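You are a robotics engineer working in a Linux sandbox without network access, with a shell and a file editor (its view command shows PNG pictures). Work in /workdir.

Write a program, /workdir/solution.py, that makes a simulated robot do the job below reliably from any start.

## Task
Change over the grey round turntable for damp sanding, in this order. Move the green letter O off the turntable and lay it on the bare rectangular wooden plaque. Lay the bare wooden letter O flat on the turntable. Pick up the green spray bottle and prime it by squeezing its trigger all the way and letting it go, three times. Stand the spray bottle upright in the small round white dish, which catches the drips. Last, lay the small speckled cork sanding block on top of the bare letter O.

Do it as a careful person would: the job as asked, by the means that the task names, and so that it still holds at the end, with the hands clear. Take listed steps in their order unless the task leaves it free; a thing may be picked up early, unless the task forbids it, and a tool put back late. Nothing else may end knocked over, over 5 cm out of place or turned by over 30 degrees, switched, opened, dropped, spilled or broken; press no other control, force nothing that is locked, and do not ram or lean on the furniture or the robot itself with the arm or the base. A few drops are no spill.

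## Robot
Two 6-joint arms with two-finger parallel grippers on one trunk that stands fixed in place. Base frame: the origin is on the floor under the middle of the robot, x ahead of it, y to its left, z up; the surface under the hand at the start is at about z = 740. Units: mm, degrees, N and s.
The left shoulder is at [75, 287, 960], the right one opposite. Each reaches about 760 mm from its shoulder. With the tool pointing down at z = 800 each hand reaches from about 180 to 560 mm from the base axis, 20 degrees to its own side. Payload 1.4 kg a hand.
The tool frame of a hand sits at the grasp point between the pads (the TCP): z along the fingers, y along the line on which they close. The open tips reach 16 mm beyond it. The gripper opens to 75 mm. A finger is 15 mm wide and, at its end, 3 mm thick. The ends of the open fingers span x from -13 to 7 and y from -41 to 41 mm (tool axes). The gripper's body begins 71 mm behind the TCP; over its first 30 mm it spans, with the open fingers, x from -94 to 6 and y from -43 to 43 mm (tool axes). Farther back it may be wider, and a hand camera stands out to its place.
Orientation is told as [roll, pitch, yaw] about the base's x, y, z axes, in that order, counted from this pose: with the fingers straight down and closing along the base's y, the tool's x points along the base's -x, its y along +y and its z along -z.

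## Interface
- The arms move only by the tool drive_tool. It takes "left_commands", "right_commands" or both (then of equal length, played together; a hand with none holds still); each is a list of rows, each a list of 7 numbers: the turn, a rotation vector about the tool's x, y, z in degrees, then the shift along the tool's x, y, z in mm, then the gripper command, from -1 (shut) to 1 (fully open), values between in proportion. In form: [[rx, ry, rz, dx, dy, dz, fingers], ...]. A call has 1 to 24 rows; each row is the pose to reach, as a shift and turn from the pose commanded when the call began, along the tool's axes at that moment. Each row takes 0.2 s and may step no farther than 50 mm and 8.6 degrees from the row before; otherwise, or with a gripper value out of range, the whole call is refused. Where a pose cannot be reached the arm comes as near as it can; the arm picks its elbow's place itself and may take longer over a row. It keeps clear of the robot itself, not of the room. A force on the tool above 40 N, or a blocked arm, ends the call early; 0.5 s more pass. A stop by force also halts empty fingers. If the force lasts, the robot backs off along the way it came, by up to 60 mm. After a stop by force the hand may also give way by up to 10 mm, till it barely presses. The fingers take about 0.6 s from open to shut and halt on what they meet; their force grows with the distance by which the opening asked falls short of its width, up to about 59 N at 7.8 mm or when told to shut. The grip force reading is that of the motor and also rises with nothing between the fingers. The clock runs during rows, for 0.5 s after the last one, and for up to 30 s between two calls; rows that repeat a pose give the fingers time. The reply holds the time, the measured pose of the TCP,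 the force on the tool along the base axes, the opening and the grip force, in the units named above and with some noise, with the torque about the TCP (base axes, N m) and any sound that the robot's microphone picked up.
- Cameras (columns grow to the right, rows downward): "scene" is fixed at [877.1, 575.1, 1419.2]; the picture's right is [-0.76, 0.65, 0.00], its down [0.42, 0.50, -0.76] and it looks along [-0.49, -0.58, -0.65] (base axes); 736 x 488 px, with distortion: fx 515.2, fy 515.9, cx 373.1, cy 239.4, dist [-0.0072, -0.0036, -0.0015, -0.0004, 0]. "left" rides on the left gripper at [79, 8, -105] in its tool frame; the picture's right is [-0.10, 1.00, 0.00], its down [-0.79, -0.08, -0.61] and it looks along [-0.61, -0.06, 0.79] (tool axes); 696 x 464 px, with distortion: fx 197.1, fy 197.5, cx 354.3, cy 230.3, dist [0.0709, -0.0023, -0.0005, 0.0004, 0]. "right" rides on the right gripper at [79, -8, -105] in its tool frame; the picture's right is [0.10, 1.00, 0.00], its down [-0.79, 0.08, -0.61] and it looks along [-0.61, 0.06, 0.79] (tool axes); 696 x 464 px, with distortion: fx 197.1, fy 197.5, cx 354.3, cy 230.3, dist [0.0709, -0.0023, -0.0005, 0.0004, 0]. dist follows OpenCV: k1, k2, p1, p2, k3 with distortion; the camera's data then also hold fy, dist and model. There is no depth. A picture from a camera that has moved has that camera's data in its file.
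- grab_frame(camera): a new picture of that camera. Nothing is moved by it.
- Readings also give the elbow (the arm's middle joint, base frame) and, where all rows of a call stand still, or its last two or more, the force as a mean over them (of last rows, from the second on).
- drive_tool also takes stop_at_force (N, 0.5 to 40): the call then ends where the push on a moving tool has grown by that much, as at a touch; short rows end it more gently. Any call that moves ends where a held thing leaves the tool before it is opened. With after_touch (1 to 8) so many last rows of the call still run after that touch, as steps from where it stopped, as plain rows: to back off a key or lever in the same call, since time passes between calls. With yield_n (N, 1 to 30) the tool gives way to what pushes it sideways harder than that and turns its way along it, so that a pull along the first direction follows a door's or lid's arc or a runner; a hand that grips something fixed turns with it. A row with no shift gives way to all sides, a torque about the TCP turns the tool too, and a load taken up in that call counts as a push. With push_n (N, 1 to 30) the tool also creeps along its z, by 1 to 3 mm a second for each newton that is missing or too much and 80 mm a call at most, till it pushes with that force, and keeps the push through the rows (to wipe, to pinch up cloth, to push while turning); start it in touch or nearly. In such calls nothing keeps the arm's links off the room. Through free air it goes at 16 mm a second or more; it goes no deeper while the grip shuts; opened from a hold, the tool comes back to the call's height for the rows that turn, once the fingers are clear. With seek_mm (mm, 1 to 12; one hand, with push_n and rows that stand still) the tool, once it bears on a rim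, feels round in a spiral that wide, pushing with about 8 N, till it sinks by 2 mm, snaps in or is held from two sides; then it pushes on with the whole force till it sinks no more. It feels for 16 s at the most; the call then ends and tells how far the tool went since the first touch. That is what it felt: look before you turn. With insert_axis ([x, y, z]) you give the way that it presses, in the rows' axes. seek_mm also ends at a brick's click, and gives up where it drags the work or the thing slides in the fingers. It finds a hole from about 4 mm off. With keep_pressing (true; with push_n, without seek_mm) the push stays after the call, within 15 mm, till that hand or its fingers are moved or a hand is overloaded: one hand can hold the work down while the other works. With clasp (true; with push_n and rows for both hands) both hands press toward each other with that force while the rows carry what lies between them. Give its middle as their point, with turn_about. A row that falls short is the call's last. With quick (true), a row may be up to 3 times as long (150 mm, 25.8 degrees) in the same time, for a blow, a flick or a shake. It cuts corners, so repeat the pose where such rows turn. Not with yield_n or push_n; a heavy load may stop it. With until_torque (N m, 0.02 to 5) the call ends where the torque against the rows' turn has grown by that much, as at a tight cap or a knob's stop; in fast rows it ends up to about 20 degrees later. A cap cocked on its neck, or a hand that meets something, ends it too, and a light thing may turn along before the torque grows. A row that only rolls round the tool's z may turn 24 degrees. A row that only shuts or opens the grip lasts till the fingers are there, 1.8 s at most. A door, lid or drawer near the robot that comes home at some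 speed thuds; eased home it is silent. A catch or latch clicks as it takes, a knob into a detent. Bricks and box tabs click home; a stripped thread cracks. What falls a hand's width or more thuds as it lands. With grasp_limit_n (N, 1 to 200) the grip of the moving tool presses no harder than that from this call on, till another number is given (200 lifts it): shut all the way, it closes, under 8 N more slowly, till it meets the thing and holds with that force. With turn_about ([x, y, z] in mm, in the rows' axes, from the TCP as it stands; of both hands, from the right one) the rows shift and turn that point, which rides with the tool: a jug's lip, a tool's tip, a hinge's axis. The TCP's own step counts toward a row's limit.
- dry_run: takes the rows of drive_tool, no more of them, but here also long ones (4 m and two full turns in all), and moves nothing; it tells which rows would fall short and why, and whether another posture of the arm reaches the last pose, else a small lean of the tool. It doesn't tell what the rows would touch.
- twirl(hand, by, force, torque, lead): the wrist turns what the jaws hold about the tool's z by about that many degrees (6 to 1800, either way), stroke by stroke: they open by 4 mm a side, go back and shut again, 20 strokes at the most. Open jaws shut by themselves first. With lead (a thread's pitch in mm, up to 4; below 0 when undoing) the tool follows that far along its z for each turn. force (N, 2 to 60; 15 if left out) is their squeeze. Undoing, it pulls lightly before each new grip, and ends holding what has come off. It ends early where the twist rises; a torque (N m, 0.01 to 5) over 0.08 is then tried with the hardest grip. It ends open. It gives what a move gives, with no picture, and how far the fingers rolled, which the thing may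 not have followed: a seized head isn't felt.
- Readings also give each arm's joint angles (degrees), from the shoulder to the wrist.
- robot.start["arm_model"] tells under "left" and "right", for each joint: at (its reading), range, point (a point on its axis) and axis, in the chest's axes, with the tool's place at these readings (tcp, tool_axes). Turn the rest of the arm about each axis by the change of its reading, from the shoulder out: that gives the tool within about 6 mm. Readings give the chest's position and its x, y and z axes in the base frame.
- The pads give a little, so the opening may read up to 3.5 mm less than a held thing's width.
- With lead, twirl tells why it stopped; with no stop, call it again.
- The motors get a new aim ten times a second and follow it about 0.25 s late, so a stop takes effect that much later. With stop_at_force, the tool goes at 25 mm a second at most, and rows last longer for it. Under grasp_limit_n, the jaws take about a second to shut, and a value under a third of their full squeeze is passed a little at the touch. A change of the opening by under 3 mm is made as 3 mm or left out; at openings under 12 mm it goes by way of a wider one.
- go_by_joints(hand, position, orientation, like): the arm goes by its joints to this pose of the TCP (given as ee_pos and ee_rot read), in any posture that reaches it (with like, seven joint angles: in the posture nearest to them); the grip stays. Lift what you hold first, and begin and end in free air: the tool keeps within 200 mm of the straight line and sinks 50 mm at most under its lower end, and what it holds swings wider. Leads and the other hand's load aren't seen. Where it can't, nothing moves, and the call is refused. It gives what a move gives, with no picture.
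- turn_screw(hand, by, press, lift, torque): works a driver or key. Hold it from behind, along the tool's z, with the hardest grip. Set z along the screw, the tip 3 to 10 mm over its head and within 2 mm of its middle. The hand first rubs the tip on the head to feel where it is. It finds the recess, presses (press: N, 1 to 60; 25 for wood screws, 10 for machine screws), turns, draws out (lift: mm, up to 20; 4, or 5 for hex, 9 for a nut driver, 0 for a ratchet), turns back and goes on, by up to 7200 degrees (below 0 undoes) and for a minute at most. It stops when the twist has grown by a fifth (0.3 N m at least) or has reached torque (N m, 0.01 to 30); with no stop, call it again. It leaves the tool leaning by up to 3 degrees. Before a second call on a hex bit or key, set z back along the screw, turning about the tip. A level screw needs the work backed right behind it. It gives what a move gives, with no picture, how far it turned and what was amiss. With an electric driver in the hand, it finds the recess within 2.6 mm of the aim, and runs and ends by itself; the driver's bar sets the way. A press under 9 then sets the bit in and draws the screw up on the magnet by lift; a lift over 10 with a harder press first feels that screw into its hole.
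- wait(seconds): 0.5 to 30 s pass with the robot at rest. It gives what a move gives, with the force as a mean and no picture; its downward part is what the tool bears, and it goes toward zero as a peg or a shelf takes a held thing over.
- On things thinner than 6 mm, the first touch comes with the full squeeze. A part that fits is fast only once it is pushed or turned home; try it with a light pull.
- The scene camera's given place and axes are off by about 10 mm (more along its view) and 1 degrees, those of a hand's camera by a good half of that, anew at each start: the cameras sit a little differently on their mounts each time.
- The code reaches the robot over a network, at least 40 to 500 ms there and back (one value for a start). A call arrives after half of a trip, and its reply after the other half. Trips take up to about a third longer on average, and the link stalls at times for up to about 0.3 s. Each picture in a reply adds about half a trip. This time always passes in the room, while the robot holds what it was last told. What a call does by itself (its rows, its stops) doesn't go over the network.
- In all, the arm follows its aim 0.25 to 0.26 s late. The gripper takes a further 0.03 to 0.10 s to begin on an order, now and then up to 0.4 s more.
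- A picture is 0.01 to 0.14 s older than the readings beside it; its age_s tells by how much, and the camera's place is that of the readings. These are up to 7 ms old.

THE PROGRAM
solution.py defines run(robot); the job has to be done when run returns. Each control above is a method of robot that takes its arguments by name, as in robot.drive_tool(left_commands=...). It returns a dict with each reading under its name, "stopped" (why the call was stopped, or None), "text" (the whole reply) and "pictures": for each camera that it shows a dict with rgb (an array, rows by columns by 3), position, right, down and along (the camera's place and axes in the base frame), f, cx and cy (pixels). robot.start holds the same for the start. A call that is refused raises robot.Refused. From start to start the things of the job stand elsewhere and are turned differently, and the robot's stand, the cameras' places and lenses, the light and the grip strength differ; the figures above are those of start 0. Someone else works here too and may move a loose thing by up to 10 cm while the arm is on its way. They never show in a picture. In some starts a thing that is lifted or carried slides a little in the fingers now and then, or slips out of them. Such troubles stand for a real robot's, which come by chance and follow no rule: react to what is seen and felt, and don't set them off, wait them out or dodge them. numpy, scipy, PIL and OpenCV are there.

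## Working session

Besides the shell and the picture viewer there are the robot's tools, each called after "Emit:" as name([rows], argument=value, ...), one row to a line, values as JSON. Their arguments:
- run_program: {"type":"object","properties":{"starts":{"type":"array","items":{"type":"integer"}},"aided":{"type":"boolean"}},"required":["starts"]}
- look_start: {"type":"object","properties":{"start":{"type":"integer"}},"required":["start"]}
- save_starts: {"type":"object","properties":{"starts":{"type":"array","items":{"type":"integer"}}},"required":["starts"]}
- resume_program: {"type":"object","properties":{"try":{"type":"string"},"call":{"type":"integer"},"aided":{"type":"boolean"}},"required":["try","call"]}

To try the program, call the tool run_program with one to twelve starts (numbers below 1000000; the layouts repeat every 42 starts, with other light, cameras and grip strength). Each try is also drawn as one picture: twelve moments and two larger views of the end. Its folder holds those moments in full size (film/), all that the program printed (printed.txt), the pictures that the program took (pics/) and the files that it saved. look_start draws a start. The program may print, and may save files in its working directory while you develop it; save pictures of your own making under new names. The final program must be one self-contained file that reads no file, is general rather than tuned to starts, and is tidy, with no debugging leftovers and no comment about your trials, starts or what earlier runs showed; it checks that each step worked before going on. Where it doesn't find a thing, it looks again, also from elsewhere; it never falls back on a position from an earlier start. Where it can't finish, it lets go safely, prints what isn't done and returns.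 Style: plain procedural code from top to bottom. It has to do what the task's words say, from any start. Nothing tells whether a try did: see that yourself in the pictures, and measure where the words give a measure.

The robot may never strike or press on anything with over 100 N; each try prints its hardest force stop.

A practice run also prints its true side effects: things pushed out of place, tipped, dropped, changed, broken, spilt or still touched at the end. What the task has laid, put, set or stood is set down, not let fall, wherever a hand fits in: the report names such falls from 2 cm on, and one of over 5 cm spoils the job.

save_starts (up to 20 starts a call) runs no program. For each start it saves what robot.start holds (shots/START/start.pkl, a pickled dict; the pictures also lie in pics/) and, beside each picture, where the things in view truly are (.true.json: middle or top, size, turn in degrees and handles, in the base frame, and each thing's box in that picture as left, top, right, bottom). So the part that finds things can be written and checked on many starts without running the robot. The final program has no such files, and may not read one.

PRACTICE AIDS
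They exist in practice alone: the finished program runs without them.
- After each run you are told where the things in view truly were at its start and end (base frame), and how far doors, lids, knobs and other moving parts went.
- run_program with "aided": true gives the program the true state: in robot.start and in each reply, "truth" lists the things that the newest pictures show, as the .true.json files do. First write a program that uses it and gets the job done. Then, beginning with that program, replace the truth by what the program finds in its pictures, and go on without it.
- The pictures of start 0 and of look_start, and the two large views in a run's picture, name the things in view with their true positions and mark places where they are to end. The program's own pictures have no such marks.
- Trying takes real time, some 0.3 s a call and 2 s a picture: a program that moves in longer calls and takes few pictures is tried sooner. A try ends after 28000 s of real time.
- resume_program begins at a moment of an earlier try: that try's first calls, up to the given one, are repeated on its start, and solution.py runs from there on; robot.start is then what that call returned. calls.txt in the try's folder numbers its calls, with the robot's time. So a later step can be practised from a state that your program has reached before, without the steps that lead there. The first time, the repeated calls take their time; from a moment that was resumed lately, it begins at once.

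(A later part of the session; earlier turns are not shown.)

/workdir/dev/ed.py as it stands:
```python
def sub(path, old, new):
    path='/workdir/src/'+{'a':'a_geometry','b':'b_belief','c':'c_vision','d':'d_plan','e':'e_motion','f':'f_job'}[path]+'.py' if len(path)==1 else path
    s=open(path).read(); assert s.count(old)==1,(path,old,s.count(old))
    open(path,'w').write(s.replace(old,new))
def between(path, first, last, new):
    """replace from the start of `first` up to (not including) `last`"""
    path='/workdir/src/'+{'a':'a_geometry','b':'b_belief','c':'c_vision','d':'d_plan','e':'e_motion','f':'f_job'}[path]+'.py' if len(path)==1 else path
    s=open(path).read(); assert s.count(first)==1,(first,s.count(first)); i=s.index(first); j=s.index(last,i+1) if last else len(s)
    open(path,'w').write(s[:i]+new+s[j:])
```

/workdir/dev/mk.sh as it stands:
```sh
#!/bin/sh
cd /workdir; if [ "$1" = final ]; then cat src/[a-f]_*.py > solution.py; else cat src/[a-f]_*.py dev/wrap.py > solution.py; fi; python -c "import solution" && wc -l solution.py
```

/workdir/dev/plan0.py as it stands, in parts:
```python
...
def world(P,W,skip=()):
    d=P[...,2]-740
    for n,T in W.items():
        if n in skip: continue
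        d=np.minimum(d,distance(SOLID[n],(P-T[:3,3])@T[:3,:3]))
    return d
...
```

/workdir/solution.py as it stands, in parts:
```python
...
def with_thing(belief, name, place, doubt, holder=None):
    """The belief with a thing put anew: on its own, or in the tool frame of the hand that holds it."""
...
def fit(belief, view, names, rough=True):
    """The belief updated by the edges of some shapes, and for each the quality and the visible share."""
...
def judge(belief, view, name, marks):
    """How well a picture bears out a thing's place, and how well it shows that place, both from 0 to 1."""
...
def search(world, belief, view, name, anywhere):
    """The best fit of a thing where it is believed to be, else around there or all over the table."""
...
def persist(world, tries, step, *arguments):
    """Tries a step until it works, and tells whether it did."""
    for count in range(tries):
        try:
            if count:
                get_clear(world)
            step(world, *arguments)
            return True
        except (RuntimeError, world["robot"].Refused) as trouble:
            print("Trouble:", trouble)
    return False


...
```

```bash
cd /workdir; grep "reach\|short" runs/052_*/log.txt | cut -c1-420; echo; grep -n "WHEEL" runs/052_start2040/log.txt | cut -c1-200; echo; n=$(grep -n "< plan \['green O'\]" runs/052_start2047/log.txt | head -1| cut -d: -f1); tail -n +$n runs/052_start2047/log.txt | grep -v "< route\|< glide" | cut -c1-180 | head -150
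```

```text
runs/052_start2047/log.txt:337 590.9       drive r 24 [ 194.1 -261.5  971.1] w 75.1 f 0.1 [1.5 0.9 0.3]   right hand out of reach, approached as far as the arm can: row 9 (row 9: the arm would meet the robot's body; short by 8.0 mm and 2.0 degrees)


 28  73.2 < plan ['green O'] cost 34.8 right [594.3 -96.3 822.1] h60 t42 spot [475.   0. 740.] 12.5s
 28  73.2 < plan ['green O'] cost 15.2 right [602.8 -81.5 821.6] h60 t47 spot [475. -35. 740.] 11.4s
 30 101.0 look#17 scene bot | tur gre bot bar dis pla blo |   0.4s
 30 101.0 < locate ['bottle']  0.5s
 30 101.0 < plan ['bottle'] cost 2.4 left [537.2  94.9 949.9] h-46 t70 spot False 0.2s
 32 108.2       drive r 24 [ 268.2 -441.6 1043. ] w 75.1 f 0.0 [-2.5  3.  -4.1]  
 33 109.4       drive r 3 [ 246.4 -492.3 1045.8] w 75.1 f 0.1 [1.  0.2 0.8]  
 33 109.4 < travel ['right'] [ 233.6 -506.8 1050. ] h-50 t20 miss [ 0.4  0.8 -1.8] 0.0s
 35 115.7       drive l 24 [480.6 166.1 971.1] w 75.1 f 0.1 [-5.8  1.2 -1.1]  
 36 117.0       drive l 3 [493.  144.6 972.3] w 75.1 f 0.1 [-8.3 -1.1 -0.2]  
 36 117.0 < travel ['left'] [486.4 147.7 976.6] h-46 t70 miss [-0.9 -0.8  0.2] 0.0s
 37 118.2       drive l 2 [494.3 143.8 974. ] w 69.9 f 0.1 [-2.   0.1  0.9]  
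 39 119.4 look#18 left bot | tur gre bot pla |   1.0s
 40 122.0       drive l 4 [517.1 124.3 961. ] w 69.9 f 0.1 [-5.2  2.6 -0.1]  
 42 123.1 look#19 left bot | tur gre bot pla |   1.0s
 42 123.1 < home_in ['left'] miss [ 0.7  0.5 -2.4] 0.4deg 1.1s
 43 127.4       drive l 12 [545.1  92.1 945.5] w 69.9 f 0.1 [-4.2  2.9  0.1]  
 44 128.2       drive l 1 [548.5  92.1 950.9] w 69.9 f 0.1 [-1.9  0.8 -2.3]  
 45 129.7       drive l 2 [549.   90.9 953. ] w 24.0 f 51.5 [-0.8  0.1  0.1]  
 54 137.3 < lift ['left']  0.0s
 56 138.4 look#20 scene bot | tur gre bot bar dis pla blo |   0.4s
 56 138.4 < pick ['left', 'bottle']  2.7s
 73 153.8 < travel ['left'] [ 737.   301.  1014.1] h-0 t71 miss [-0.8  1.  -2.1] 0.1s
 75 154.9 look#21 scene bot | tur gre bot bar dis pla blo |   0.4s
 77 156.7 look#22 scene  | tur gre bot bar dis pla blo |   0.3s
 77 156.7 < locate []  0.4s
 83 162.0 look#23 scene bot | tur gre bot bar dis pla blo |   0.4s
 83 162.0 < home_in ['left'] miss [-0.  -0.  -1.3] 0.5deg 0.5s
 92 171.1       drive l 6 [745.4 302.6 952.3] w 23.8 f 51.7 [-6.1 -0.5  4.6]  
 93 172.2       drive l 2 [745.6 301.8 953.5] w 23.8 f 51.6 [ 0.7 -0.8  1.2]  
 94 173.8       drive l 2 [745.6 302.  953.4] w 63.7 f 0.0 [-0.6  0.1  0.6]  
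 95 176.0       drive l 8 [ 744.9  301.5 1010.9] w 63.7 f 0.1 [-9.8 -0.5 -3.7]  
 98 178.2 look#24 left bot | bot |   0.3s
 98 178.2 < set_down ['left', 'bottle'] True 2.1s
100 179.8 look#25 scene bot | tur gre bot bar dis pla blo |   0.4s
100 179.8 < locate ['bottle']  0.4s
100 179.8 < plan ['green O'] cost 16.0 right [602.9 -81.5 821.4] h60 t47 spot [475. -35. 740.] 11.6s
102 199.0       drive l 24 [ 349.1  472.5 1049.4] w 63.7 f 0.0 [5.9 1.  3.7]  
103 201.4       drive l 9 [ 237.2  507.9 1046.6] w 63.7 f 0.0 [ 0.  -0.8 -1.4]  
103 201.4 < travel ['left'] [ 233.6  506.8 1050. ] h50 t20 miss [ 1.  -0.2 -3.8] 0.0s
105 208.0       drive r 24 [ 535.8 -215.   946.2] w 75.1 f 0.0 [2.7 0.  1.3]  
106 210.7       drive r 10 [608.5 -86.1 878.6] w 75.1 f 0.2 [-2.7 -1.8  1.3]  
106 210.7 < travel ['right'] [602.9 -81.5 881.4] h60 t47 miss [-0.6 -1.8  3.9] 0.0s
107 211.9       drive r 2 [608.7 -85.7 879. ] w 64.0 f 0.1 [-2.9 -0.8  0.6]  
109 213.0 look#26 right gre | gre dis blo |   1.5s
110 216.2       drive r 4 [607.4 -82.1 846.7] w 64.0 f 0.1 [ 4.9 -0.3  1.6]  
112 217.3 look#27 right gre | gre dis blo |   2.3s
112 217.3 < home_in ['right'] miss [-0.5  0.8 -4.5] 0.3deg 2.3s
113 222.1       drive r 8 [606.2 -84.5 811.5] w 64.0 f 0.0 [3.4 0.3 0.8]  
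114 223.1       drive r 2 [606.6 -82.1 813.7] w 64.0 f 0.0 [-6.  -2.2 -0.8]  
115 224.9       drive r 2 [607.1 -82.1 813.6] w 36.2 f 51.8 [-7.2 -1.9  0.1]  
116 227.7       drive r 9 [611.2 -81.8 874.1] w 0.0 f 36.4 [ 0.1 -0.3  0.7] stopped in row 9 (right hand): the held thing left the tool; the comma 
116 227.7 !! lift RuntimeError('the green O slipped out of the right hand')
116 227.7 !! pick RuntimeError('the green O slipped out of the right hand')
116 227.7 < get_clear []  0.0s
118 228.9 look#28 scene pla gre | tur gre bot bar dis pla blo |   1.4s
118 228.9 < locate ['plaque', 'green O']  1.4s
118 228.9 < plan ['green O'] cost 15.7 right [ 655.3 -131.   828.7] h59 t60 spot [631.4 -99.  800. ] 13.3s
120 247.6       drive r 8 [ 662.7 -132.4  882.7] w 0.0 f 36.4 [-9.7  0.2  0.7]  
120 247.6 < travel ['right'] [ 655.3 -131.   888.7] h59 t60 miss [ 1.5 -1.3  0.5] 0.0s
121 249.0       drive r 2 [ 663.6 -132.3  884.4] w 64.0 f 0.1 [-0.1  0.4 -0.2]  
123 250.1 look#29 right gre | gre dis |   1.5s
124 253.3       drive r 4 [ 660.  -134.1  854.2] w 64.0 f 0.2 [-0.2  0.5  1.5]  
126 254.4 look#30 right gre | tur gre |   1.6s
126 254.4 < home_in ['right'] miss [-0.4  0.8 -1.9] 0.3deg 1.6s
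127 258.6       drive r 9 [ 659.3 -135.5  819.4] w 64.0 f 0.1 [ 2.5 -0.3  1.4]  
128 260.2       drive r 2 [ 659.3 -133.9  819.8] w 37.0 f 51.0 [-5.5  0.5  2. ]  
129 262.9       drive r 10 [ 658.5 -136.3  861.9] w 37.0 f 51.5 [-0.5  1.3 -4.1]  
129 262.9 < lift ['right']  0.0s
132 265.2 look#31 right gre | tur gre dis |   0.6s
132 265.2 < pick ['right', 'green O']  3.9s
134 269.3       drive r 22 [ 661.3 -127.8  892.3] w 0.0 f 40.2 [-1.7  0.1 -0.6] stopped in row 7 (right hand): the held thing left the tool; the comma 
134 269.3 !! travel RuntimeError('the green O slipped out of the right hand')
134 269.3 !! set_down RuntimeError('the green O slipped out of the right hand')
134 269.3 < get_clear []  0.0s
136 270.4 look#32 scene pla gre | tur gre bot bar dis pla blo | JUMP ['gre']  1.4s
136 270.4 < locate ['plaque', 'green O']  1.5s
136 270.4 < plan ['green O'] cost 19.2 right [622.9 -82.3 825.4] h29 t42 spot [475. -35. 740.] 12.9s
138 288.9       drive r 10 [629.9 -88.3 872.9] w 0.0 f 40.1 [-3.8 -1.4  0.8]  
138 288.9 < travel ['right'] [622.9 -82.3 885.4] h29 t42 miss [-0.7 -0.2 -3.7] 0.0s
139 290.4       drive r 2 [629.2 -87.9 873.4] w 64.0 f 0.0 [-6.1 -2.8 -1.1]  
141 291.5 look#33 right gre | tur gre bot dis pla |   1.5s
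142 294.5       drive r 3 [627.7 -84.8 853.6] w 64.0 f 0.1 [4.9 0.7 1.5]  
144 295.6 look#34 right gre? | tur dis pla |   2.1s
144 295.6 < home_in ['right'] miss [0.6 1.3 3.5] 0.6deg 2.2s
145 300.6       drive r 10 [627.1 -88.  812.5] w 64.0 f 0.0 [6.9 2.4 0.5]  
146 301.4       drive r 1 [625.5 -85.2 811.9] w 64.0 f 0.0 [0.2 0.3 1. ]  
147 302.7       drive r 2 [626.2 -85.4 812.7] w 36.7 f 52.2 [-3.2 -1.6  0.5]  
148 305.3       drive r 10 [620.5 -86.6 854.7] w 36.7 f 52.7 [ 1.7  0.9 -6.3]  
148 305.3 < lift ['right']  0.0s
150 306.4 look#35 right gre | tur gre dis pla |   1.8s
150 306.4 < pick ['right', 'green O']  5.7s
152 313.7       drive r 18 [433.3 -46.  818.5] w 36.7 f 52.0 [-4.2 -1.1 -1.3]  
152 313.7 < travel ['right'] [434.3 -39.9 830. ] h66 t50 miss [-5.7 -2.5 -5.7] 0.1s
154 314.9 look#36 right gre | gre bar blo |   2.4s
156 318.5 look#37 scene  | tur gre bot bar dis pla blo |   0.3s
156 318.5 < locate []  0.4s
157 320.5       drive r 4 [437.8 -42.9 792.6] w 36.7 f 51.7 [-7.  -2.6  0.3]  
159 321.6 look#38 right gre | gre bar blo |   0.5s
160 323.4       drive r 2 [429.2 -44.4 786.7] w 36.7 f 52.0 [-8.1 -3.8  0. ]  
160 323.4 < home_in ['right'] miss [-2.9 -0.8 -2. ] 0.8deg 0.6s
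161 325.6       drive r 8 [431.7 -44.8 757.7] w 36.7 f 52.1 [ 2.4  1.  -0.9]  
162 327.4       drive r 6 [435.  -41.5 756.7] w 36.7 f 52.1 [-6.4 -3.3 10. ]  
163 328.4       drive r 2 [435.4 -41.7 757.2] w 36.7 f 51.6 [0.1 0.  0.8]  
164 329.7       drive r 2 [435.5 -41.9 757.2] w 56.7 f 0.0 [0.  0.2 0.8]  
165 331.9       drive r 8 [435.5 -43.  815.9] w 56.7 f 0.1 [-3.6 -1.7 -1.5]  
167 333.0 look#39 right gre | tur gre bar dis pla blo |   0.3s
167 333.0 < set_down ['right', 'green O'] True 3.9s
169 334.7 look#40 scene gre | tur gre bot bar dis pla blo |   0.4s
169 334.7 < locate ['green O']  0.4s
169 334.7 < plan ['green O'] cost 7.3 left [443.4  -7.  770.2] h-114 t52 spot False 2.3s
171 343.8       drive r 24 [ 290.  -443.9 1014.9] w 56.7 f 0.1 [-3.5  2.9 -3.2]  
172 346.1       drive r 8 [ 245.4 -492.9 1043.9] w 56.7 f 0.0 [-1.2  1.9 -4. ]  
172 346.1 < travel ['right'] [ 233.6 -506.8 1050. ] h-50 t20 miss [-0.4  0.7 -2.4] 0.0s
174 352.4       drive l 24 [410.  229.8 917.1] w 63.7 f 0.1 [-6.9  0.6 -1.3]  
175 355.4       drive l 12 [454.   -7.5 828.9] w 63.7 f 0.1 [-8.7  3.7  0.6]  
175 355.4 < travel ['left'] [443.4  -7.  830.2] h-114 t52 miss [0.7 1.4 3.1] 0.0s
176 356.4       drive l 2 [454.   -7.9 829.2] w 63.7 f 0.1 [-6.4  3.5  1.8]  
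178 357.5 look#41 left gre | tur gre bar blo |   0.3s
179 359.5       drive l 4 [447.3 -14.8 803.7] w 63.7 f 0.0 [ 3.3 -0.1  0.6]  
181 360.6 look#42 left gre | tur gre bar blo |   0.3s
181 360.6 < home_in ['left'] miss [-0.3 -2.6 -1.1] 0.5deg 0.3s
182 363.5       drive l 9 [446.1 -11.9 767.5] w 63.7 f 0.1 [-1.1  0.6  1.9]  
183 364.7       drive l 2 [447.1 -12.3 766.9] w 36.2 f 51.8 [-3.6  1.1  2.6]  
184 367.2       drive l 9 [444.8 -11.1 813.1] w 36.2 f 52.1 [-3.2  0.7 -4.3]  
184 367.2 < lift ['left']  0.0s
186 368.3 look#43 left gre | tur gre bar blo |   0.4s
186 368.3 < pick ['left', 'green O']  1.3s
188 375.3       drive l 21 [671.9  14.6 843.9] w 36.2 f 52.4 [-16.    8.3  -0.6]  
188 375.3 < travel ['left'] [668.   19.  844.6] h-33 t52 miss [-0.8  1.4 -0.8] 0.0s
191 377.5 look#44 left gre pla | tur gre pla |   0.4s
194 380.4 look#45 scene pla | tur gre bot dis pla blo |   0.9s
194 380.4 < locate ['plaque']  1.0s
195 383.1       drive l 2 [672.7  17.6 829.7] w 36.2 f 52.4 [-8.9  3.4  1.3]  
197 384.2 look#46 left gre pla | tur gre pla |   1.0s
198 386.2       drive l 1 [675.6  18.7 829.2] w 36.2 f 51.9 [-2.   0.7 -1.3]  
198 386.2 < home_in ['left'] miss [-0.1  0.9 -2.2] 0.2deg 1.0s
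199 388.8       drive l 10 [673.9  15.1 788.1] w 36.2 f 52.0 [-0.6  0.6 -0.1]  
200 389.8       drive l 1 [676.4  18.7 789.8] w 36.2 f 52.1 [10.4 -4.8 -4.1]  
201 391.6       drive l 6 [676.7  15.  786.5] w 36.2 f 52.2 [-6.7  2.4  6.2]  
202 392.6       drive l 2 [677.5  15.5 787.8] w 36.2 f 52.2 [ 5.2 -2.7 -0.1]  
203 395.1       drive l 2 [677.4  15.2 787.9] w 56.2 f 0.1 [-0.2  0.1  0.2]  
204 397.4       drive l 8 [675.9  15.6 844.2] w 56.2 f 0.0 [-0.9 -0.3 -2.7]  
206 398.5 look#47 left gre | tur gre |   0.4s
206 398.5 < set_down ['left', 'green O', 'plaque'] True 4.1s
209 401.3 look#48 scene pla gre | tur gre bot dis pla blo |   0.3s
209 401.3 < locate ['plaque', 'green O']  0.3s
209 401.3 < best_push ['green O', 'plaque'] gain -0 left [640.8  72.1 779. ] h-28 t47 seat [ 8.8 -1.5] -> [-9.2 -1.6] 0.2s
209 401.3 < push_on ['green O', 'plaque'] seat [ 8.8 -1.5] 0.2s
211 403.1 look#49 scene tur bar? | tur gre bot dis pla blo |   0.7s
```

```bash
cd /workdir; cp -r src src_v8; cat src/c_vision.py
```

```text
# ---------------------------------------------------------------- pictures

def colour_maps(image):
    """How well each pixel suits each of the colours that the shapes name, from 0 to 1."""
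    hue, rich, value = cv2.split(cv2.cvtColor(image, cv2.COLOR_RGB2HSV))
    glare = ramp(value, 0.8, 0.95)
    warm = ramp(hue, 14, 20) * ramp(hue - 14 * glare, 56, 48)
    tan = warm * ramp(rich, 0.15, 0.25) * ramp(value, 0.15, 0.27)
    light = image.mean(2)
    speckle = cv2.blur(np.abs(light - cv2.medianBlur(light, 5)) / (light + 0.1), (5, 5))
    maps = {"tan": tan, "cork": tan * (0.2 + 0.8 * ramp(speckle, 0.006, 0.012)),
            "orange": warm * ramp(rich, 0.45, 0.6) * ramp(value, 0.2, 0.3),
            "mint": ramp(hue, 105, 125) * ramp(hue, 190, 175) * ramp(rich, 0.1, 0.2) * ramp(value, 0.14, 0.25),
            "green": ramp(hue, 90, 105) * ramp(hue, 160, 150) * ramp(rich, 0.1, 0.4) * ramp(value, 0.08, 0.14)}
    maps = {colour: np.maximum(suits, 0.4 * glare * ramp(rich, 0.45, 0.3)) for colour, suits in maps.items()}
    return {**maps, "white": ramp(rich, 0.3, 0.2) * ramp(value, 0.3, 0.6), "bright": ramp(value, 0.22, 0.45),
            "dark": ramp(value, 0.55, 0.4) * ramp(rich * value, 0.12, 0.07)}


def picture_pose(picture):
    axes = np.array([picture["right"], picture["down"], picture["along"]], float).T
    return pose(picture["position"], Rotation.from_matrix(axes).as_matrix())


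def prepare(world, camera, picture):
    """A view: a picture with its colour maps, its lens and the arms' readings at its time."""
    image = cv2.GaussianBlur(np.float32(picture["rgb"]) / 255, (0, 0), 0.6)
    colours = {colour: np.uint8(255 * suits + 0.5) for colour, suits in colour_maps(image).items()}
    if "block" in world["dropped"]:  # it may have come down with its smooth side up
        colours["cork"] = colours["tan"]
    T, mount = picture_pose(picture), world["mount"].get(camera)
    if camera in SIDE:
        world["angles"][camera] = backward(camera, T @ inv(mount))[0]
    return {"camera": camera, "image": image, "colours": colours, "pose": T, "mount": mount,
            "angles": dict(world["angles"]), "width": dict(world["width"]),
            "focal": np.array([picture["f"], picture.get("fy", picture["f"])]),
            "centre": np.array([picture["cx"], picture["cy"]]), "lens": picture.get("dist", np.zeros(5))}


def project(view, points):
    """The pixels of points given in the camera's frame."""
    x, y = (np.clip(points[..., k] / np.maximum(points[..., 2], 1), -3, 3) for k in (0, 1))
    k1, k2, p1, p2, k3 = view["lens"]
    r = x * x + y * y
    gain = 1 + r * (k1 + r * (k2 + r * k3))
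    bent = [x * gain + 2 * p1 * x * y + p2 * (r + 2 * x * x), y * gain + p1 * (r + 2 * y * y) + 2 * p2 * x * y]
    return np.stack(bent, -1) * view["focal"] + view["centre"]


def in_frame(view, pixels):
    return ((pixels > 3) & (pixels < np.array(view["image"].shape[1::-1]) - 4)).all(-1)


def sample(image, pixels):
    return cv2.remap(image, np.float32(pixels), None, cv2.INTER_LINEAR, borderMode=cv2.BORDER_REPLICATE)


def suiting(view, colour, pixels):
    return np.float32(sample(view["colours"][colour], pixels)) / 255


def sample_colours(view, colours, pixels):
    """For each row of pixels, how well they suit that row's colour."""
    values = np.zeros(pixels.shape[:2], np.float32)
    for colour in set(colours):
        values[colours == colour] = suiting(view, colour, pixels[colours == colour])
    return values


def outline(shape, eye):
    """The edges that a shape shows to an eye: points, outward normals, whether it is a crease, colour."""
    found = []
    for piece in SHAPES[shape]:
        for points, normals in piece["skins"]:
            facing = (normals * (eye - points)).sum(-1)
            both = np.concatenate([points, normals, facing[..., None]], -1)
            for a, b in ((both, np.roll(both, 1, 1)), (both[:-1], both[1:])):
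                flips = a[..., 6] * b[..., 6] < 0
                a, b = a[flips], b[flips]
                rim = a + (b - a) * a[:, 6:] / (a[:, 6:] - b[:, 6:])
                found.append((rim[:, :3], rim[:, 3:6], np.zeros(len(rim), bool), np.full(len(rim), piece["colour"])))
            for ring, up in ((0, -1), (-1, 1)):
                lid, side = up * (eye[2] - points[ring, :, 2]), facing[ring]
                crease, shown = (lid > 0) & (side > 0), (lid > 0) | (side > 0)
                out = np.abs(lid)[:, None] * normals[ring] + np.outer(np.where(crease, -side, abs(side)), up * UP)
                found.append((points[ring][shown], out[shown], crease[shown], np.full(shown.sum(), piece["colour"])))
    points, normals, crease, colour = (np.concatenate(column) for column in zip(*found))
    return points, unit(normals), crease, colour


def expected_edges(belief, view, names):
    """The visible edges of some shapes in a picture, and how their pixels change with the state."""
    nearby = nudged(belief, np.vstack([np.zeros(STATES), 0.01 * np.eye(STATES)]))
    cameras = camera_pose(view, nearby)
    poses = {name: thing_pose(view, name, nearby) for name in names if name in belief["place"]}
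    if view["camera"] in SIDE:
        fingers = finger_solids(tool_pose(view, view["camera"], nearby), view["width"][view["camera"]])
        poses.update({name: T for name, T in fingers if name in names})
    solids = all_solids(view, belief)
    columns = []
    for name, T in poses.items():
        seen_as = inv(cameras) @ T
        points, normals, crease, colour = outline(name, inv(seen_as[0])[:3, 3])
        keep = in_frame(view, project(view, apply(seen_as[0], points))) & ~(crease & (colour == "dark"))
        keep[keep] = ~hidden(solids, apply(T[0], points[keep]), cameras[0, :3, 3])
        if keep.sum() < 15:
            continue
        spots = apply(seen_as, points[keep])
        pixels = project(view, spots)
        away = norm(spots[0], axis=1)
        along = project(view, spots[0] + np.cross(spots[0] / away[:, None], normals[keep] @ seen_as[0, :3, :3].T))
        across = (along - pixels[0])[:, ::-1] * [1, -1]
        scale = norm(across, axis=1) + 1e-9
        columns.append((np.full(keep.sum(), name), pixels[0], across / scale[:, None], crease[keep], colour[keep],
                        np.moveaxis(pixels[1:] - pixels[0], 0, -1) / 0.01, view["focal"][0] / spots[0, :, 2],
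                        np.full(keep.sum(), keep.mean())))
    keys = "name", "pixel", "normal", "crease", "colour", "slope", "scale", "share"
    return dict(zip(keys, map(np.concatenate, zip(*columns))))


def match_edges(view, edges, pixels, reach):
    """Along each edge's normal, the offset of the best edge in the picture and how good that is."""
    steps = np.arange(-np.ceil(reach) - 3.5, np.ceil(reach) + 3.6, 0.5)
    line = pixels[:, None] + steps[:, None] * edges["normal"][:, None]
    shades, suits = sample(view["image"], line), sample_colours(view, edges["colour"], line)
    jump = norm(shades[:, 7:-5] - shades[:, 5:-7], axis=-1)
    contrast = jump / (jump + 0.02 + 0.03 * norm(shades[:, 6:-6], axis=-1))
    inner = (suits[:, :-12] + suits[:, 2:-10] + suits[:, 3:-9]) / 3
    outer = (suits[:, 12:] + suits[:, 10:-2] + suits[:, 9:-3]) / 3
    quality = contrast * (0.15 + 0.85 * inner) * np.where(edges["crease"][:, None], 0.6 * outer, 1 - 0.5 * outer)
    quality = quality[:, 1:-1] * (jump[:, 1:-1] >= jump[:, 2:]) * (jump[:, 1:-1] >= jump[:, :-2])
    steps, rows = steps[7:-7], np.arange(len(pixels))
    best = (quality * np.exp(-0.5 * (steps / reach) ** 2)).argmax(1)
    a, b, c = (jump[rows, best + k] for k in range(3))
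    return steps[best] + 0.5 * np.clip(0.5 * (a - c) / np.minimum(a - 2 * b + c, -1e-6), -0.5, 0.5), quality[rows, best]


def rim_score(view, colours, inner, outer):
    """For many tries side by side, how well pixels just inside and outside an outline suit it."""
    jump = norm(sample(view["image"], inner) - sample(view["image"], outer), axis=-1)
    inside, outside = sample_colours(view, colours, inner), sample_colours(view, colours, outer)
    return (jump / (jump + 0.12) * (0.1 + 0.9 * inside) * (1 - 0.6 * outside) * in_frame(view, inner)).mean(0)


def rough_step(view, edges, cov):
    """Where the belief is vague, a step of the state that brings the outlines onto their colours."""
    rng = np.random.default_rng(0)
    rim = np.flatnonzero(~edges["crease"])
    rim = rim[::1 + len(rim) // 400]
    root = np.linalg.cholesky(cov + 1e-9 * np.eye(STATES))
    _, size, ways = np.linalg.svd(edges["slope"][rim].reshape(-1, STATES) @ root, full_matrices=False)
    ways = root @ ways[size > 1.5 * np.sqrt(len(rim))].T
    if not ways.size:
        return np.zeros(STATES)
    moves = edges["slope"][rim] @ ways
    middle, spread = np.zeros(ways.shape[1]), np.full(ways.shape[1], 1.4)
    for gap in (8, 6, 4, 3, 2.5):
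        tries = middle + spread * rng.standard_normal((400, len(middle)))
        pixels = edges["pixel"][rim, None] + np.swapaxes(moves @ tries.T, 1, 2)
        aside = gap * edges["normal"][rim, None]
        score = rim_score(view, edges["colour"][rim], pixels - aside, pixels + aside) - 0.002 * (tries ** 2).sum(1)
        best = tries[np.argsort(-score)[:20]]
        middle, spread = best.mean(0), 1.2 * best.std(0)
    return ways @ middle


def fit(belief, view, names, rough=True):
    """The belief updated by the edges of some shapes, and for each the quality and the visible share."""
    known = inv(belief["cov"])
    step, information, marks = np.zeros(STATES), known, {}
    for reaches in ((), (8, 5, 4), (3, 2, 2))[not rough:]:
        edges = expected_edges(nudged(belief, step), view, names)
        if not edges:
            return belief, {}
        if not reaches:
            step = rough_step(view, edges, belief["cov"])
            continue
        slope = np.einsum("nk,nks->ns", edges["normal"], edges["slope"])
        _, owner, counts = np.unique(edges["name"], return_inverse=True, return_counts=True)
        trust = 20 / np.maximum(counts, 80)[owner] / (0.3 ** 2 + (0.6 * edges["scale"]) ** 2)
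        slack = np.maximum(1, 0.8 * edges["scale"])
        origin = step
        for reach in reaches:
            offset, quality = match_edges(view, edges, edges["pixel"] + edges["slope"] @ (step - origin), reach + 1)
            wanted = offset + slope @ step
            for _ in range(3):
                miss = (wanted - slope @ step) / slack
                weight = trust * quality / (1 + (miss / (0.35 * reach)) ** 2)
                information = known + slope.T @ (weight[:, None] * slope)
                step = np.linalg.solve(information, slope.T @ (weight * wanted))
        agrees = quality * ramp(np.abs(wanted - slope @ step) / slack, 1.6, 0.6)
        for name in set(edges["name"]):
            own = edges["name"] == name
            marks[name] = agrees[own].sum() / np.where(edges["crease"][own], 0.6, 1).sum(), edges["share"][own][0]
    return {**nudged(belief, step), "cov": inv(information)}, marks


# ---------------------------------------------------------------- finding things

CELL, TILE = 5.0, 12
FIELD = pose([-120, -840, 0])[:3, 3] + CELL * np.moveaxis(np.mgrid[:18 * TILE, :28 * TILE, :1][..., 0], 0, -1)
HEADINGS = {"turntable": [0], "dish": [0], "bottle": range(0, 360, 30),
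            **dict.fromkeys(["green O", "bare O", "plaque", "block"], range(0, 180, 12))}
SURE = {"turntable": 0.38, "green O": 0.42, "bottle": 0.33, "bare O": 0.47, "dish": 0.46, "plaque": 0.48, "block": 0.48}
LIKELY = 0.55  # the part of such a merit that bears out a place where a thing is expected
COARSEST = 4.0  # mm a pixel, beyond which a picture is not searched


def charted(chart, points):
    """What a map of the field says at some points."""
    cell = np.clip(np.rint((points[..., :2] - FIELD[0, 0, :2]) / CELL), 0, np.array(chart.shape) - 1).astype(int)
    return chart[cell[..., 0], cell[..., 1]]


def candidates(belief, view, name, near):
    """The poses, tile by tile over the table, at which a thing's outline suits the picture best."""
    camera = camera_pose(view, belief)
    spots = FIELD + ground(belief, name, FIELD)[..., None] * UP
    body = SHAPES[name][0]
    middle = spots + (body["low"] + body["high"]) / 2 * UP
    pixels = project(view, apply(inv(camera), middle))
    suits = cv2.blur(suiting(view, body["colour"], pixels) * in_frame(view, pixels), (13, 13))
    others = [(other, T) for other, T in belief["place"].items()
              if not belief["holder"][other] and name not in CARRIERS.get(other, ())]
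    allowed = (suits > 0.25) & (distance(others, spots + 25 * UP) > 8)
    allowed &= norm(spots - camera[:3, 3], axis=-1) < COARSEST * view["focal"][0]
    if near is not None:
        allowed &= norm(FIELD[..., :2] - near[:2], axis=-1) < 170
    tiles = np.c_[np.argwhere(allowed) // TILE, spots[allowed][:, 2]]
    found = []
    for tile in np.unique(tiles, axis=0):
        places = spots[allowed][(tiles == tile).all(1)]
        for heading in HEADINGS[name]:
            spun = pose([0, 0, 0], turn("z", heading))
            points, normals, crease, colour = outline(name, apply(inv(spun), camera[None, :3, 3] - places.mean(0))[0])
            rim = np.flatnonzero(~crease)
            rim = rim[::1 + len(rim) // 80]
            sides = [apply(spun, points[rim] + side * normals[rim])[:, None] + places for side in (-4, 4)]
            score = rim_score(view, colour[rim], *(project(view, apply(inv(camera), side)) for side in sides))
            found.append((score.max(), pose(places[score.argmax()]) @ spun))
    chosen = []
    for _, T in sorted(found, key=lambda item: -item[0])[:60]:
        if all(np.max(np.divide(apart(T, other), (15, 20))) > 1 for other in chosen):
            chosen.append(T)
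    return chosen[:7]


def face_points(name):
    """Points all over the face that tells a thing: its top, or the bottle's shoulder."""
    body = SHAPES[name][0]
    if name == "bottle":
        points = body["skins"][0][0].reshape(-1, 3)
        return points[(points[:, 2] > 85) & (points[:, 2] < 135)]
    points = (FIELD[:45, :45] - FIELD[22, 22]).reshape(-1, 3) + body["high"][2] * UP
    return points[part_distance(body, points - 4.5 * UP) < -4]


FACES = {name: face_points(name) for name in THINGS}


def face_evidence(belief, view, name):
    """How much of a thing's face has its colour in a picture, from 0 to 1."""
    camera, T = camera_pose(view, belief), thing_pose(view, name, belief)
    points = apply(T, FACES[name])
    pixels = project(view, apply(inv(camera), points))
    pixels = pixels[in_frame(view, pixels) & ~hidden(all_solids(view, belief), points, camera[:3, 3])][None]
    above = np.array([thing_pose(view, other, belief)[:3, 3] - T[:3, 3] for other in belief["place"]])
    shaded = ((norm(above[:, :2], axis=1) < 70) & (above[:, 2] > 5)).any()
    if pixels.shape[1] < 20 or (shaded and name in ("plaque", "dish")):
        return 0.7
    suits = ramp(np.mean(suiting(view, SHAPES[name][0]["colour"], pixels) > 0.35), 0.45, 0.9)
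    if name == "plaque":
        shades = sample(view["image"], pixels)[0]
        usual = np.median(shades, 0)
        suits *= ramp(np.mean(norm(shades - usual, axis=1) < 0.15 * norm(usual)), 0.3, 0.85)
    return suits


def judge(belief, view, name, marks):
    """How well a picture bears out a thing's place, and how well it shows that place, both from 0 to 1."""
    if name not in marks:
        return 0, 0
    quality, share = marks[name]
    coarseness = norm(camera_pose(view, belief)[:3, 3] - thing_pose(view, name, belief)[:3, 3]) / view["focal"][0]
    return (quality * ramp(share, 0, 0.35) * (0.3 + 0.7 * face_evidence(belief, view, name)),
            ramp(share, 0.15, 0.45) * ramp(coarseness, COARSEST, 0.7 * COARSEST))


def try_place(belief, view, name, T, doubt, rough=False):
    """A thing fitted to a picture from a guess: how good the fit is, and its place."""
    trial, marks = fit(with_thing(belief, name, T, doubt, belief["holder"].get(name)), view, [name], rough)
    return judge(trial, view, name, marks)[0], trial["place"][name]


def search(world, belief, view, name, anywhere):
    """The best fit of a thing where it is believed to be, else around there or all over the table."""
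    found = [(0, None)]
    place = belief["place"].get(name)
    if belief["holder"].get(name):
        for droop in (0, -12, 12, -25, 25):
            found.append(try_place(belief, view, name, pose([0, 0, 0], turn("y", droop)) @ place, GRIPPED, True))
            if found[-1][0] > SURE[name] + 0.1:
                break
        return max(found, key=lambda item: item[0])
    if place is not None:
        found.append(try_place(belief, view, name, place, doubt_at_rest(name, place), True))
    if max(quality for quality, _ in found) < SURE[name] + 0.12:
        for T in candidates(without(belief, name), view, name, None if anywhere or place is None else place[:3, 3]):
            quality, T = try_place(belief, view, name, T, doubt_at_rest(name, T))
            found.append((quality - 0.12 * (charted(world["clutter gap"], T[:3, 3]) < 0), T))
    return max(found, key=lambda item: item[0])


def drifted(world, view):
    """The belief grown less sure since the last picture, the more so the more an arm's posture has changed."""
    belief, drift = world["belief"], np.zeros(STATES)
    for hand in SIDE:
        moved = np.abs(view["angles"][hand] - world["last angles"][hand]).max()
        drift[SLOT[hand]] = np.multiply(ARM_DRIFT, min(3, 0.2 + moved / 25))
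    for name, holder in belief["holder"].items():
        drift[SLOT[name]] = GRIP_DRIFT if holder else REST_DRIFT
    world["last angles"] = view["angles"]
    return {**belief, "cov": belief["cov"] + np.diag(drift ** 2)}


def lost(world, name):
    return world["credit"][name] < LIKELY * SURE[name]


def vouched_for(world, name):
    """Whether what has been laid on a thing is still seen there, so that the thing itself must be beneath it."""
    places = world["belief"]["place"]
    loads = [load for load in world["touched"] if name in CARRIERS[load] and not world["belief"]["holder"][load]]
    return any(lies_over(name, places[name], places[load][None, :3, 3]) and not lost(world, load) for load in loads)


def backing(belief, views, name, place):
    """The best merit that some pictures give a place of a thing, summed over the cameras."""
    merits = [(view["camera"], try_place(belief, view, name, place, RESTING)[0]) for view in views]
    return sum(max(merit for source, merit in merits if source == camera) for camera in dict(merits))


def study(world, view, wanted=(), jury=()):
    """Updates the belief by a picture, finds anew what has moved, and returns the things recognised.

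    With a jury of pictures, wanted things are sought all over the table, and it decides between rival places.
    A thing's credit is the best merit that it has had in its place, until a picture shows it missing there.
    A hand's camera sees too little of a bottle that hangs from that same hand.
    """
    belief = drifted(world, view)
    things = [name for name in THINGS if (name, belief["holder"].get(name)) != ("bottle", view["camera"])]
    fitted, marks = fit(belief, view, things + FINGERS)
    good = [name for name, (quality, _) in marks.items()
            if quality > (LIKELY * SURE[name] if name in THINGS and not belief["holder"][name] else 0.18)]
    belief = fitted if len(good) == len(marks) else fit(belief, view, good)[0]
    seen = []
    for name in things:
        quality, telling = judge(fitted, view, name, marks)
        credit = max(quality, world["credit"][name] * (1 - telling * ramp(quality / SURE[name], 0.45, 0.2)))
        if vouched_for(world, name):
            credit = max(credit, world["credit"][name])
        elif name in wanted or (telling > 0.5 and quality < LIKELY * SURE[name]):
            better, place = search(world, belief, view, name, jury and name in wanted)
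            holder, former = belief["holder"].get(name), belief["place"].get(name)
            if better <= SURE[name]:
                moved = False
            elif holder or (telling > 0.5 and apart(place, former)[0] < 50):
                moved = better > quality + (0.15 if holder else 0.08)
            else:
                moved = (credit < LIKELY * SURE[name]
                         or backing(belief, jury, name, place) > backing(belief, jury, name, former) + 0.08)
            if moved:
                doubt = GRIPPED if holder else np.multiply(doubt_at_rest(name, place), [3, 3, 1, 1, 1, 2.5])
                belief = fit(with_thing(belief, name, place, doubt, holder), view, [name], rough=False)[0]
                quality, credit, world["witnesses"][name] = better, better, set()
        if quality > LIKELY * SURE[name]:
            seen.append(name)
        if quality > SURE[name]:
            world["witnesses"][name].add(view["camera"])
        world["credit"][name] = credit
    world["belief"] = belief
    return seen


def bare_table(belief, view):
    """The cells of the field that a picture shows as bare table."""
    camera = camera_pose(view, belief)
    points = FIELD + (TABLE + 16) * UP
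    pixels = project(view, apply(inv(camera), points))
    free = in_frame(view, pixels) & (suiting(view, "dark", pixels) > 0.5)
    free &= norm(points - camera[:3, 3], axis=-1) < COARSEST * view["focal"][0]
    free[free] = ~hidden(all_solids(view, belief), points[free], camera[:3, 3])
    return free


def signed_gap(mask):
    """For each cell of the field, how far it lies outside a region."""
    mask = np.uint8(mask)
    return CELL * (cv2.distanceTransform(1 - mask, cv2.DIST_L2, 5) - cv2.distanceTransform(mask, cv2.DIST_L2, 5) - 0.5)


def hull_gap(points):
    """For each cell of the field, how far it lies outside the convex hull of some points."""
    area = np.zeros(FIELD.shape[:2], np.uint8)
    cells = np.int32((points[:, :2] - FIELD[0, 0, :2])[:, ::-1] / CELL)
    return signed_gap(cv2.fillConvexPoly(area, cv2.convexHull(cells), 1))


def chart_table(world):
    """Maps where other things may stand, and where there is surely table.

    The table's edge runs between the robot and the job's things, so there is table among and just behind them.
    """
    clutter = ~np.any([bare_table(world["belief"], view) for view in world["views"]], 0)
    places, feet = world["belief"]["place"], []
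    for name, T in places.items():
        clutter &= side_distance(SHAPES[name][0]["rows"], apply(inv(T), FIELD + (T[2, 3] + 27) * UP)) > 9
        feet += [point for point in apply(T, cloud(name, 6)) if point[2] < T[2, 3] + 1 < TABLE + 20]
    world["clutter gap"] = signed_gap(cv2.morphologyEx(np.uint8(clutter), cv2.MORPH_OPEN, np.ones((3, 3))))
    world["outside"] = hull_gap(np.array([T[:3, 3] for T in places.values()]))
    world["off table"] = hull_gap(np.vstack([feet, feet + 250 * unit(np.array(feet) * [1, 1, 0])]))
```

```bash
cd /workdir; dev/mk.sh final; python -m pyflakes solution.py 2>&1 | head; python - <<'E'
import ast,re
s=open('/workdir/solution.py').read(); t=ast.parse(s)
names=[n.name for n in t.body if isinstance(n,ast.FunctionDef)]+[x.id for n in t.body if isinstance(n,ast.Assign) for tg in n.targets for x in ast.walk(tg) if isinstance(x,ast.Name)]
print([n for n in names if len(re.findall(r'\b'+n+r'\b',s))<2])
print([l for l in s.split('\n') if re.search(r'open\(|pickle|truth|start \d|trial|debug|TODO',l)])
E
```

```text
1911 solution.py
python3.13: No module named pyflakes
['run']
['    trial, marks = fit(with_thing(belief, name, T, doubt, belief["holder"].get(name)), view, [name], rough)', '    return judge(trial, view, name, marks)[0], trial["place"][name]']
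```

```bash
cd /workdir; python - <<'E'
import sys; sys.path.insert(0,'dev')
from ed import *
sub('c','''    trial, marks = fit(with_thing(belief, name, T, doubt, belief["holder"].get(name)), view, [name], rough)
    return judge(trial, view, name, marks)[0], trial["place"][name]''','''    fitted, marks = fit(with_thing(belief, name, T, doubt, belief["holder"].get(name)), view, [name], rough)
    return judge(fitted, view, name, marks)[0], fitted["place"][name]''')
sub('f','except (RuntimeError, world["robot"].Refused) as trouble:','except (RuntimeError, ValueError, world["robot"].Refused) as trouble:')
E
dev/mk.sh final; cp solution.py dev/final_v9.py; cp -r src src_v9; awk 'length>120' solution.py; tail -8 solution.py
```

```text
1911 solution.py

def run(robot):
    world = first_world(robot)
    todo = list(STEPS)
    while todo and persist(world, 7, *todo[0][1:]):
        todo.pop(0)
    persist(world, 3, rest)
    print("Not done: " + "; ".join(step[0] for step in todo) if todo else "The turntable is changed over.")
```

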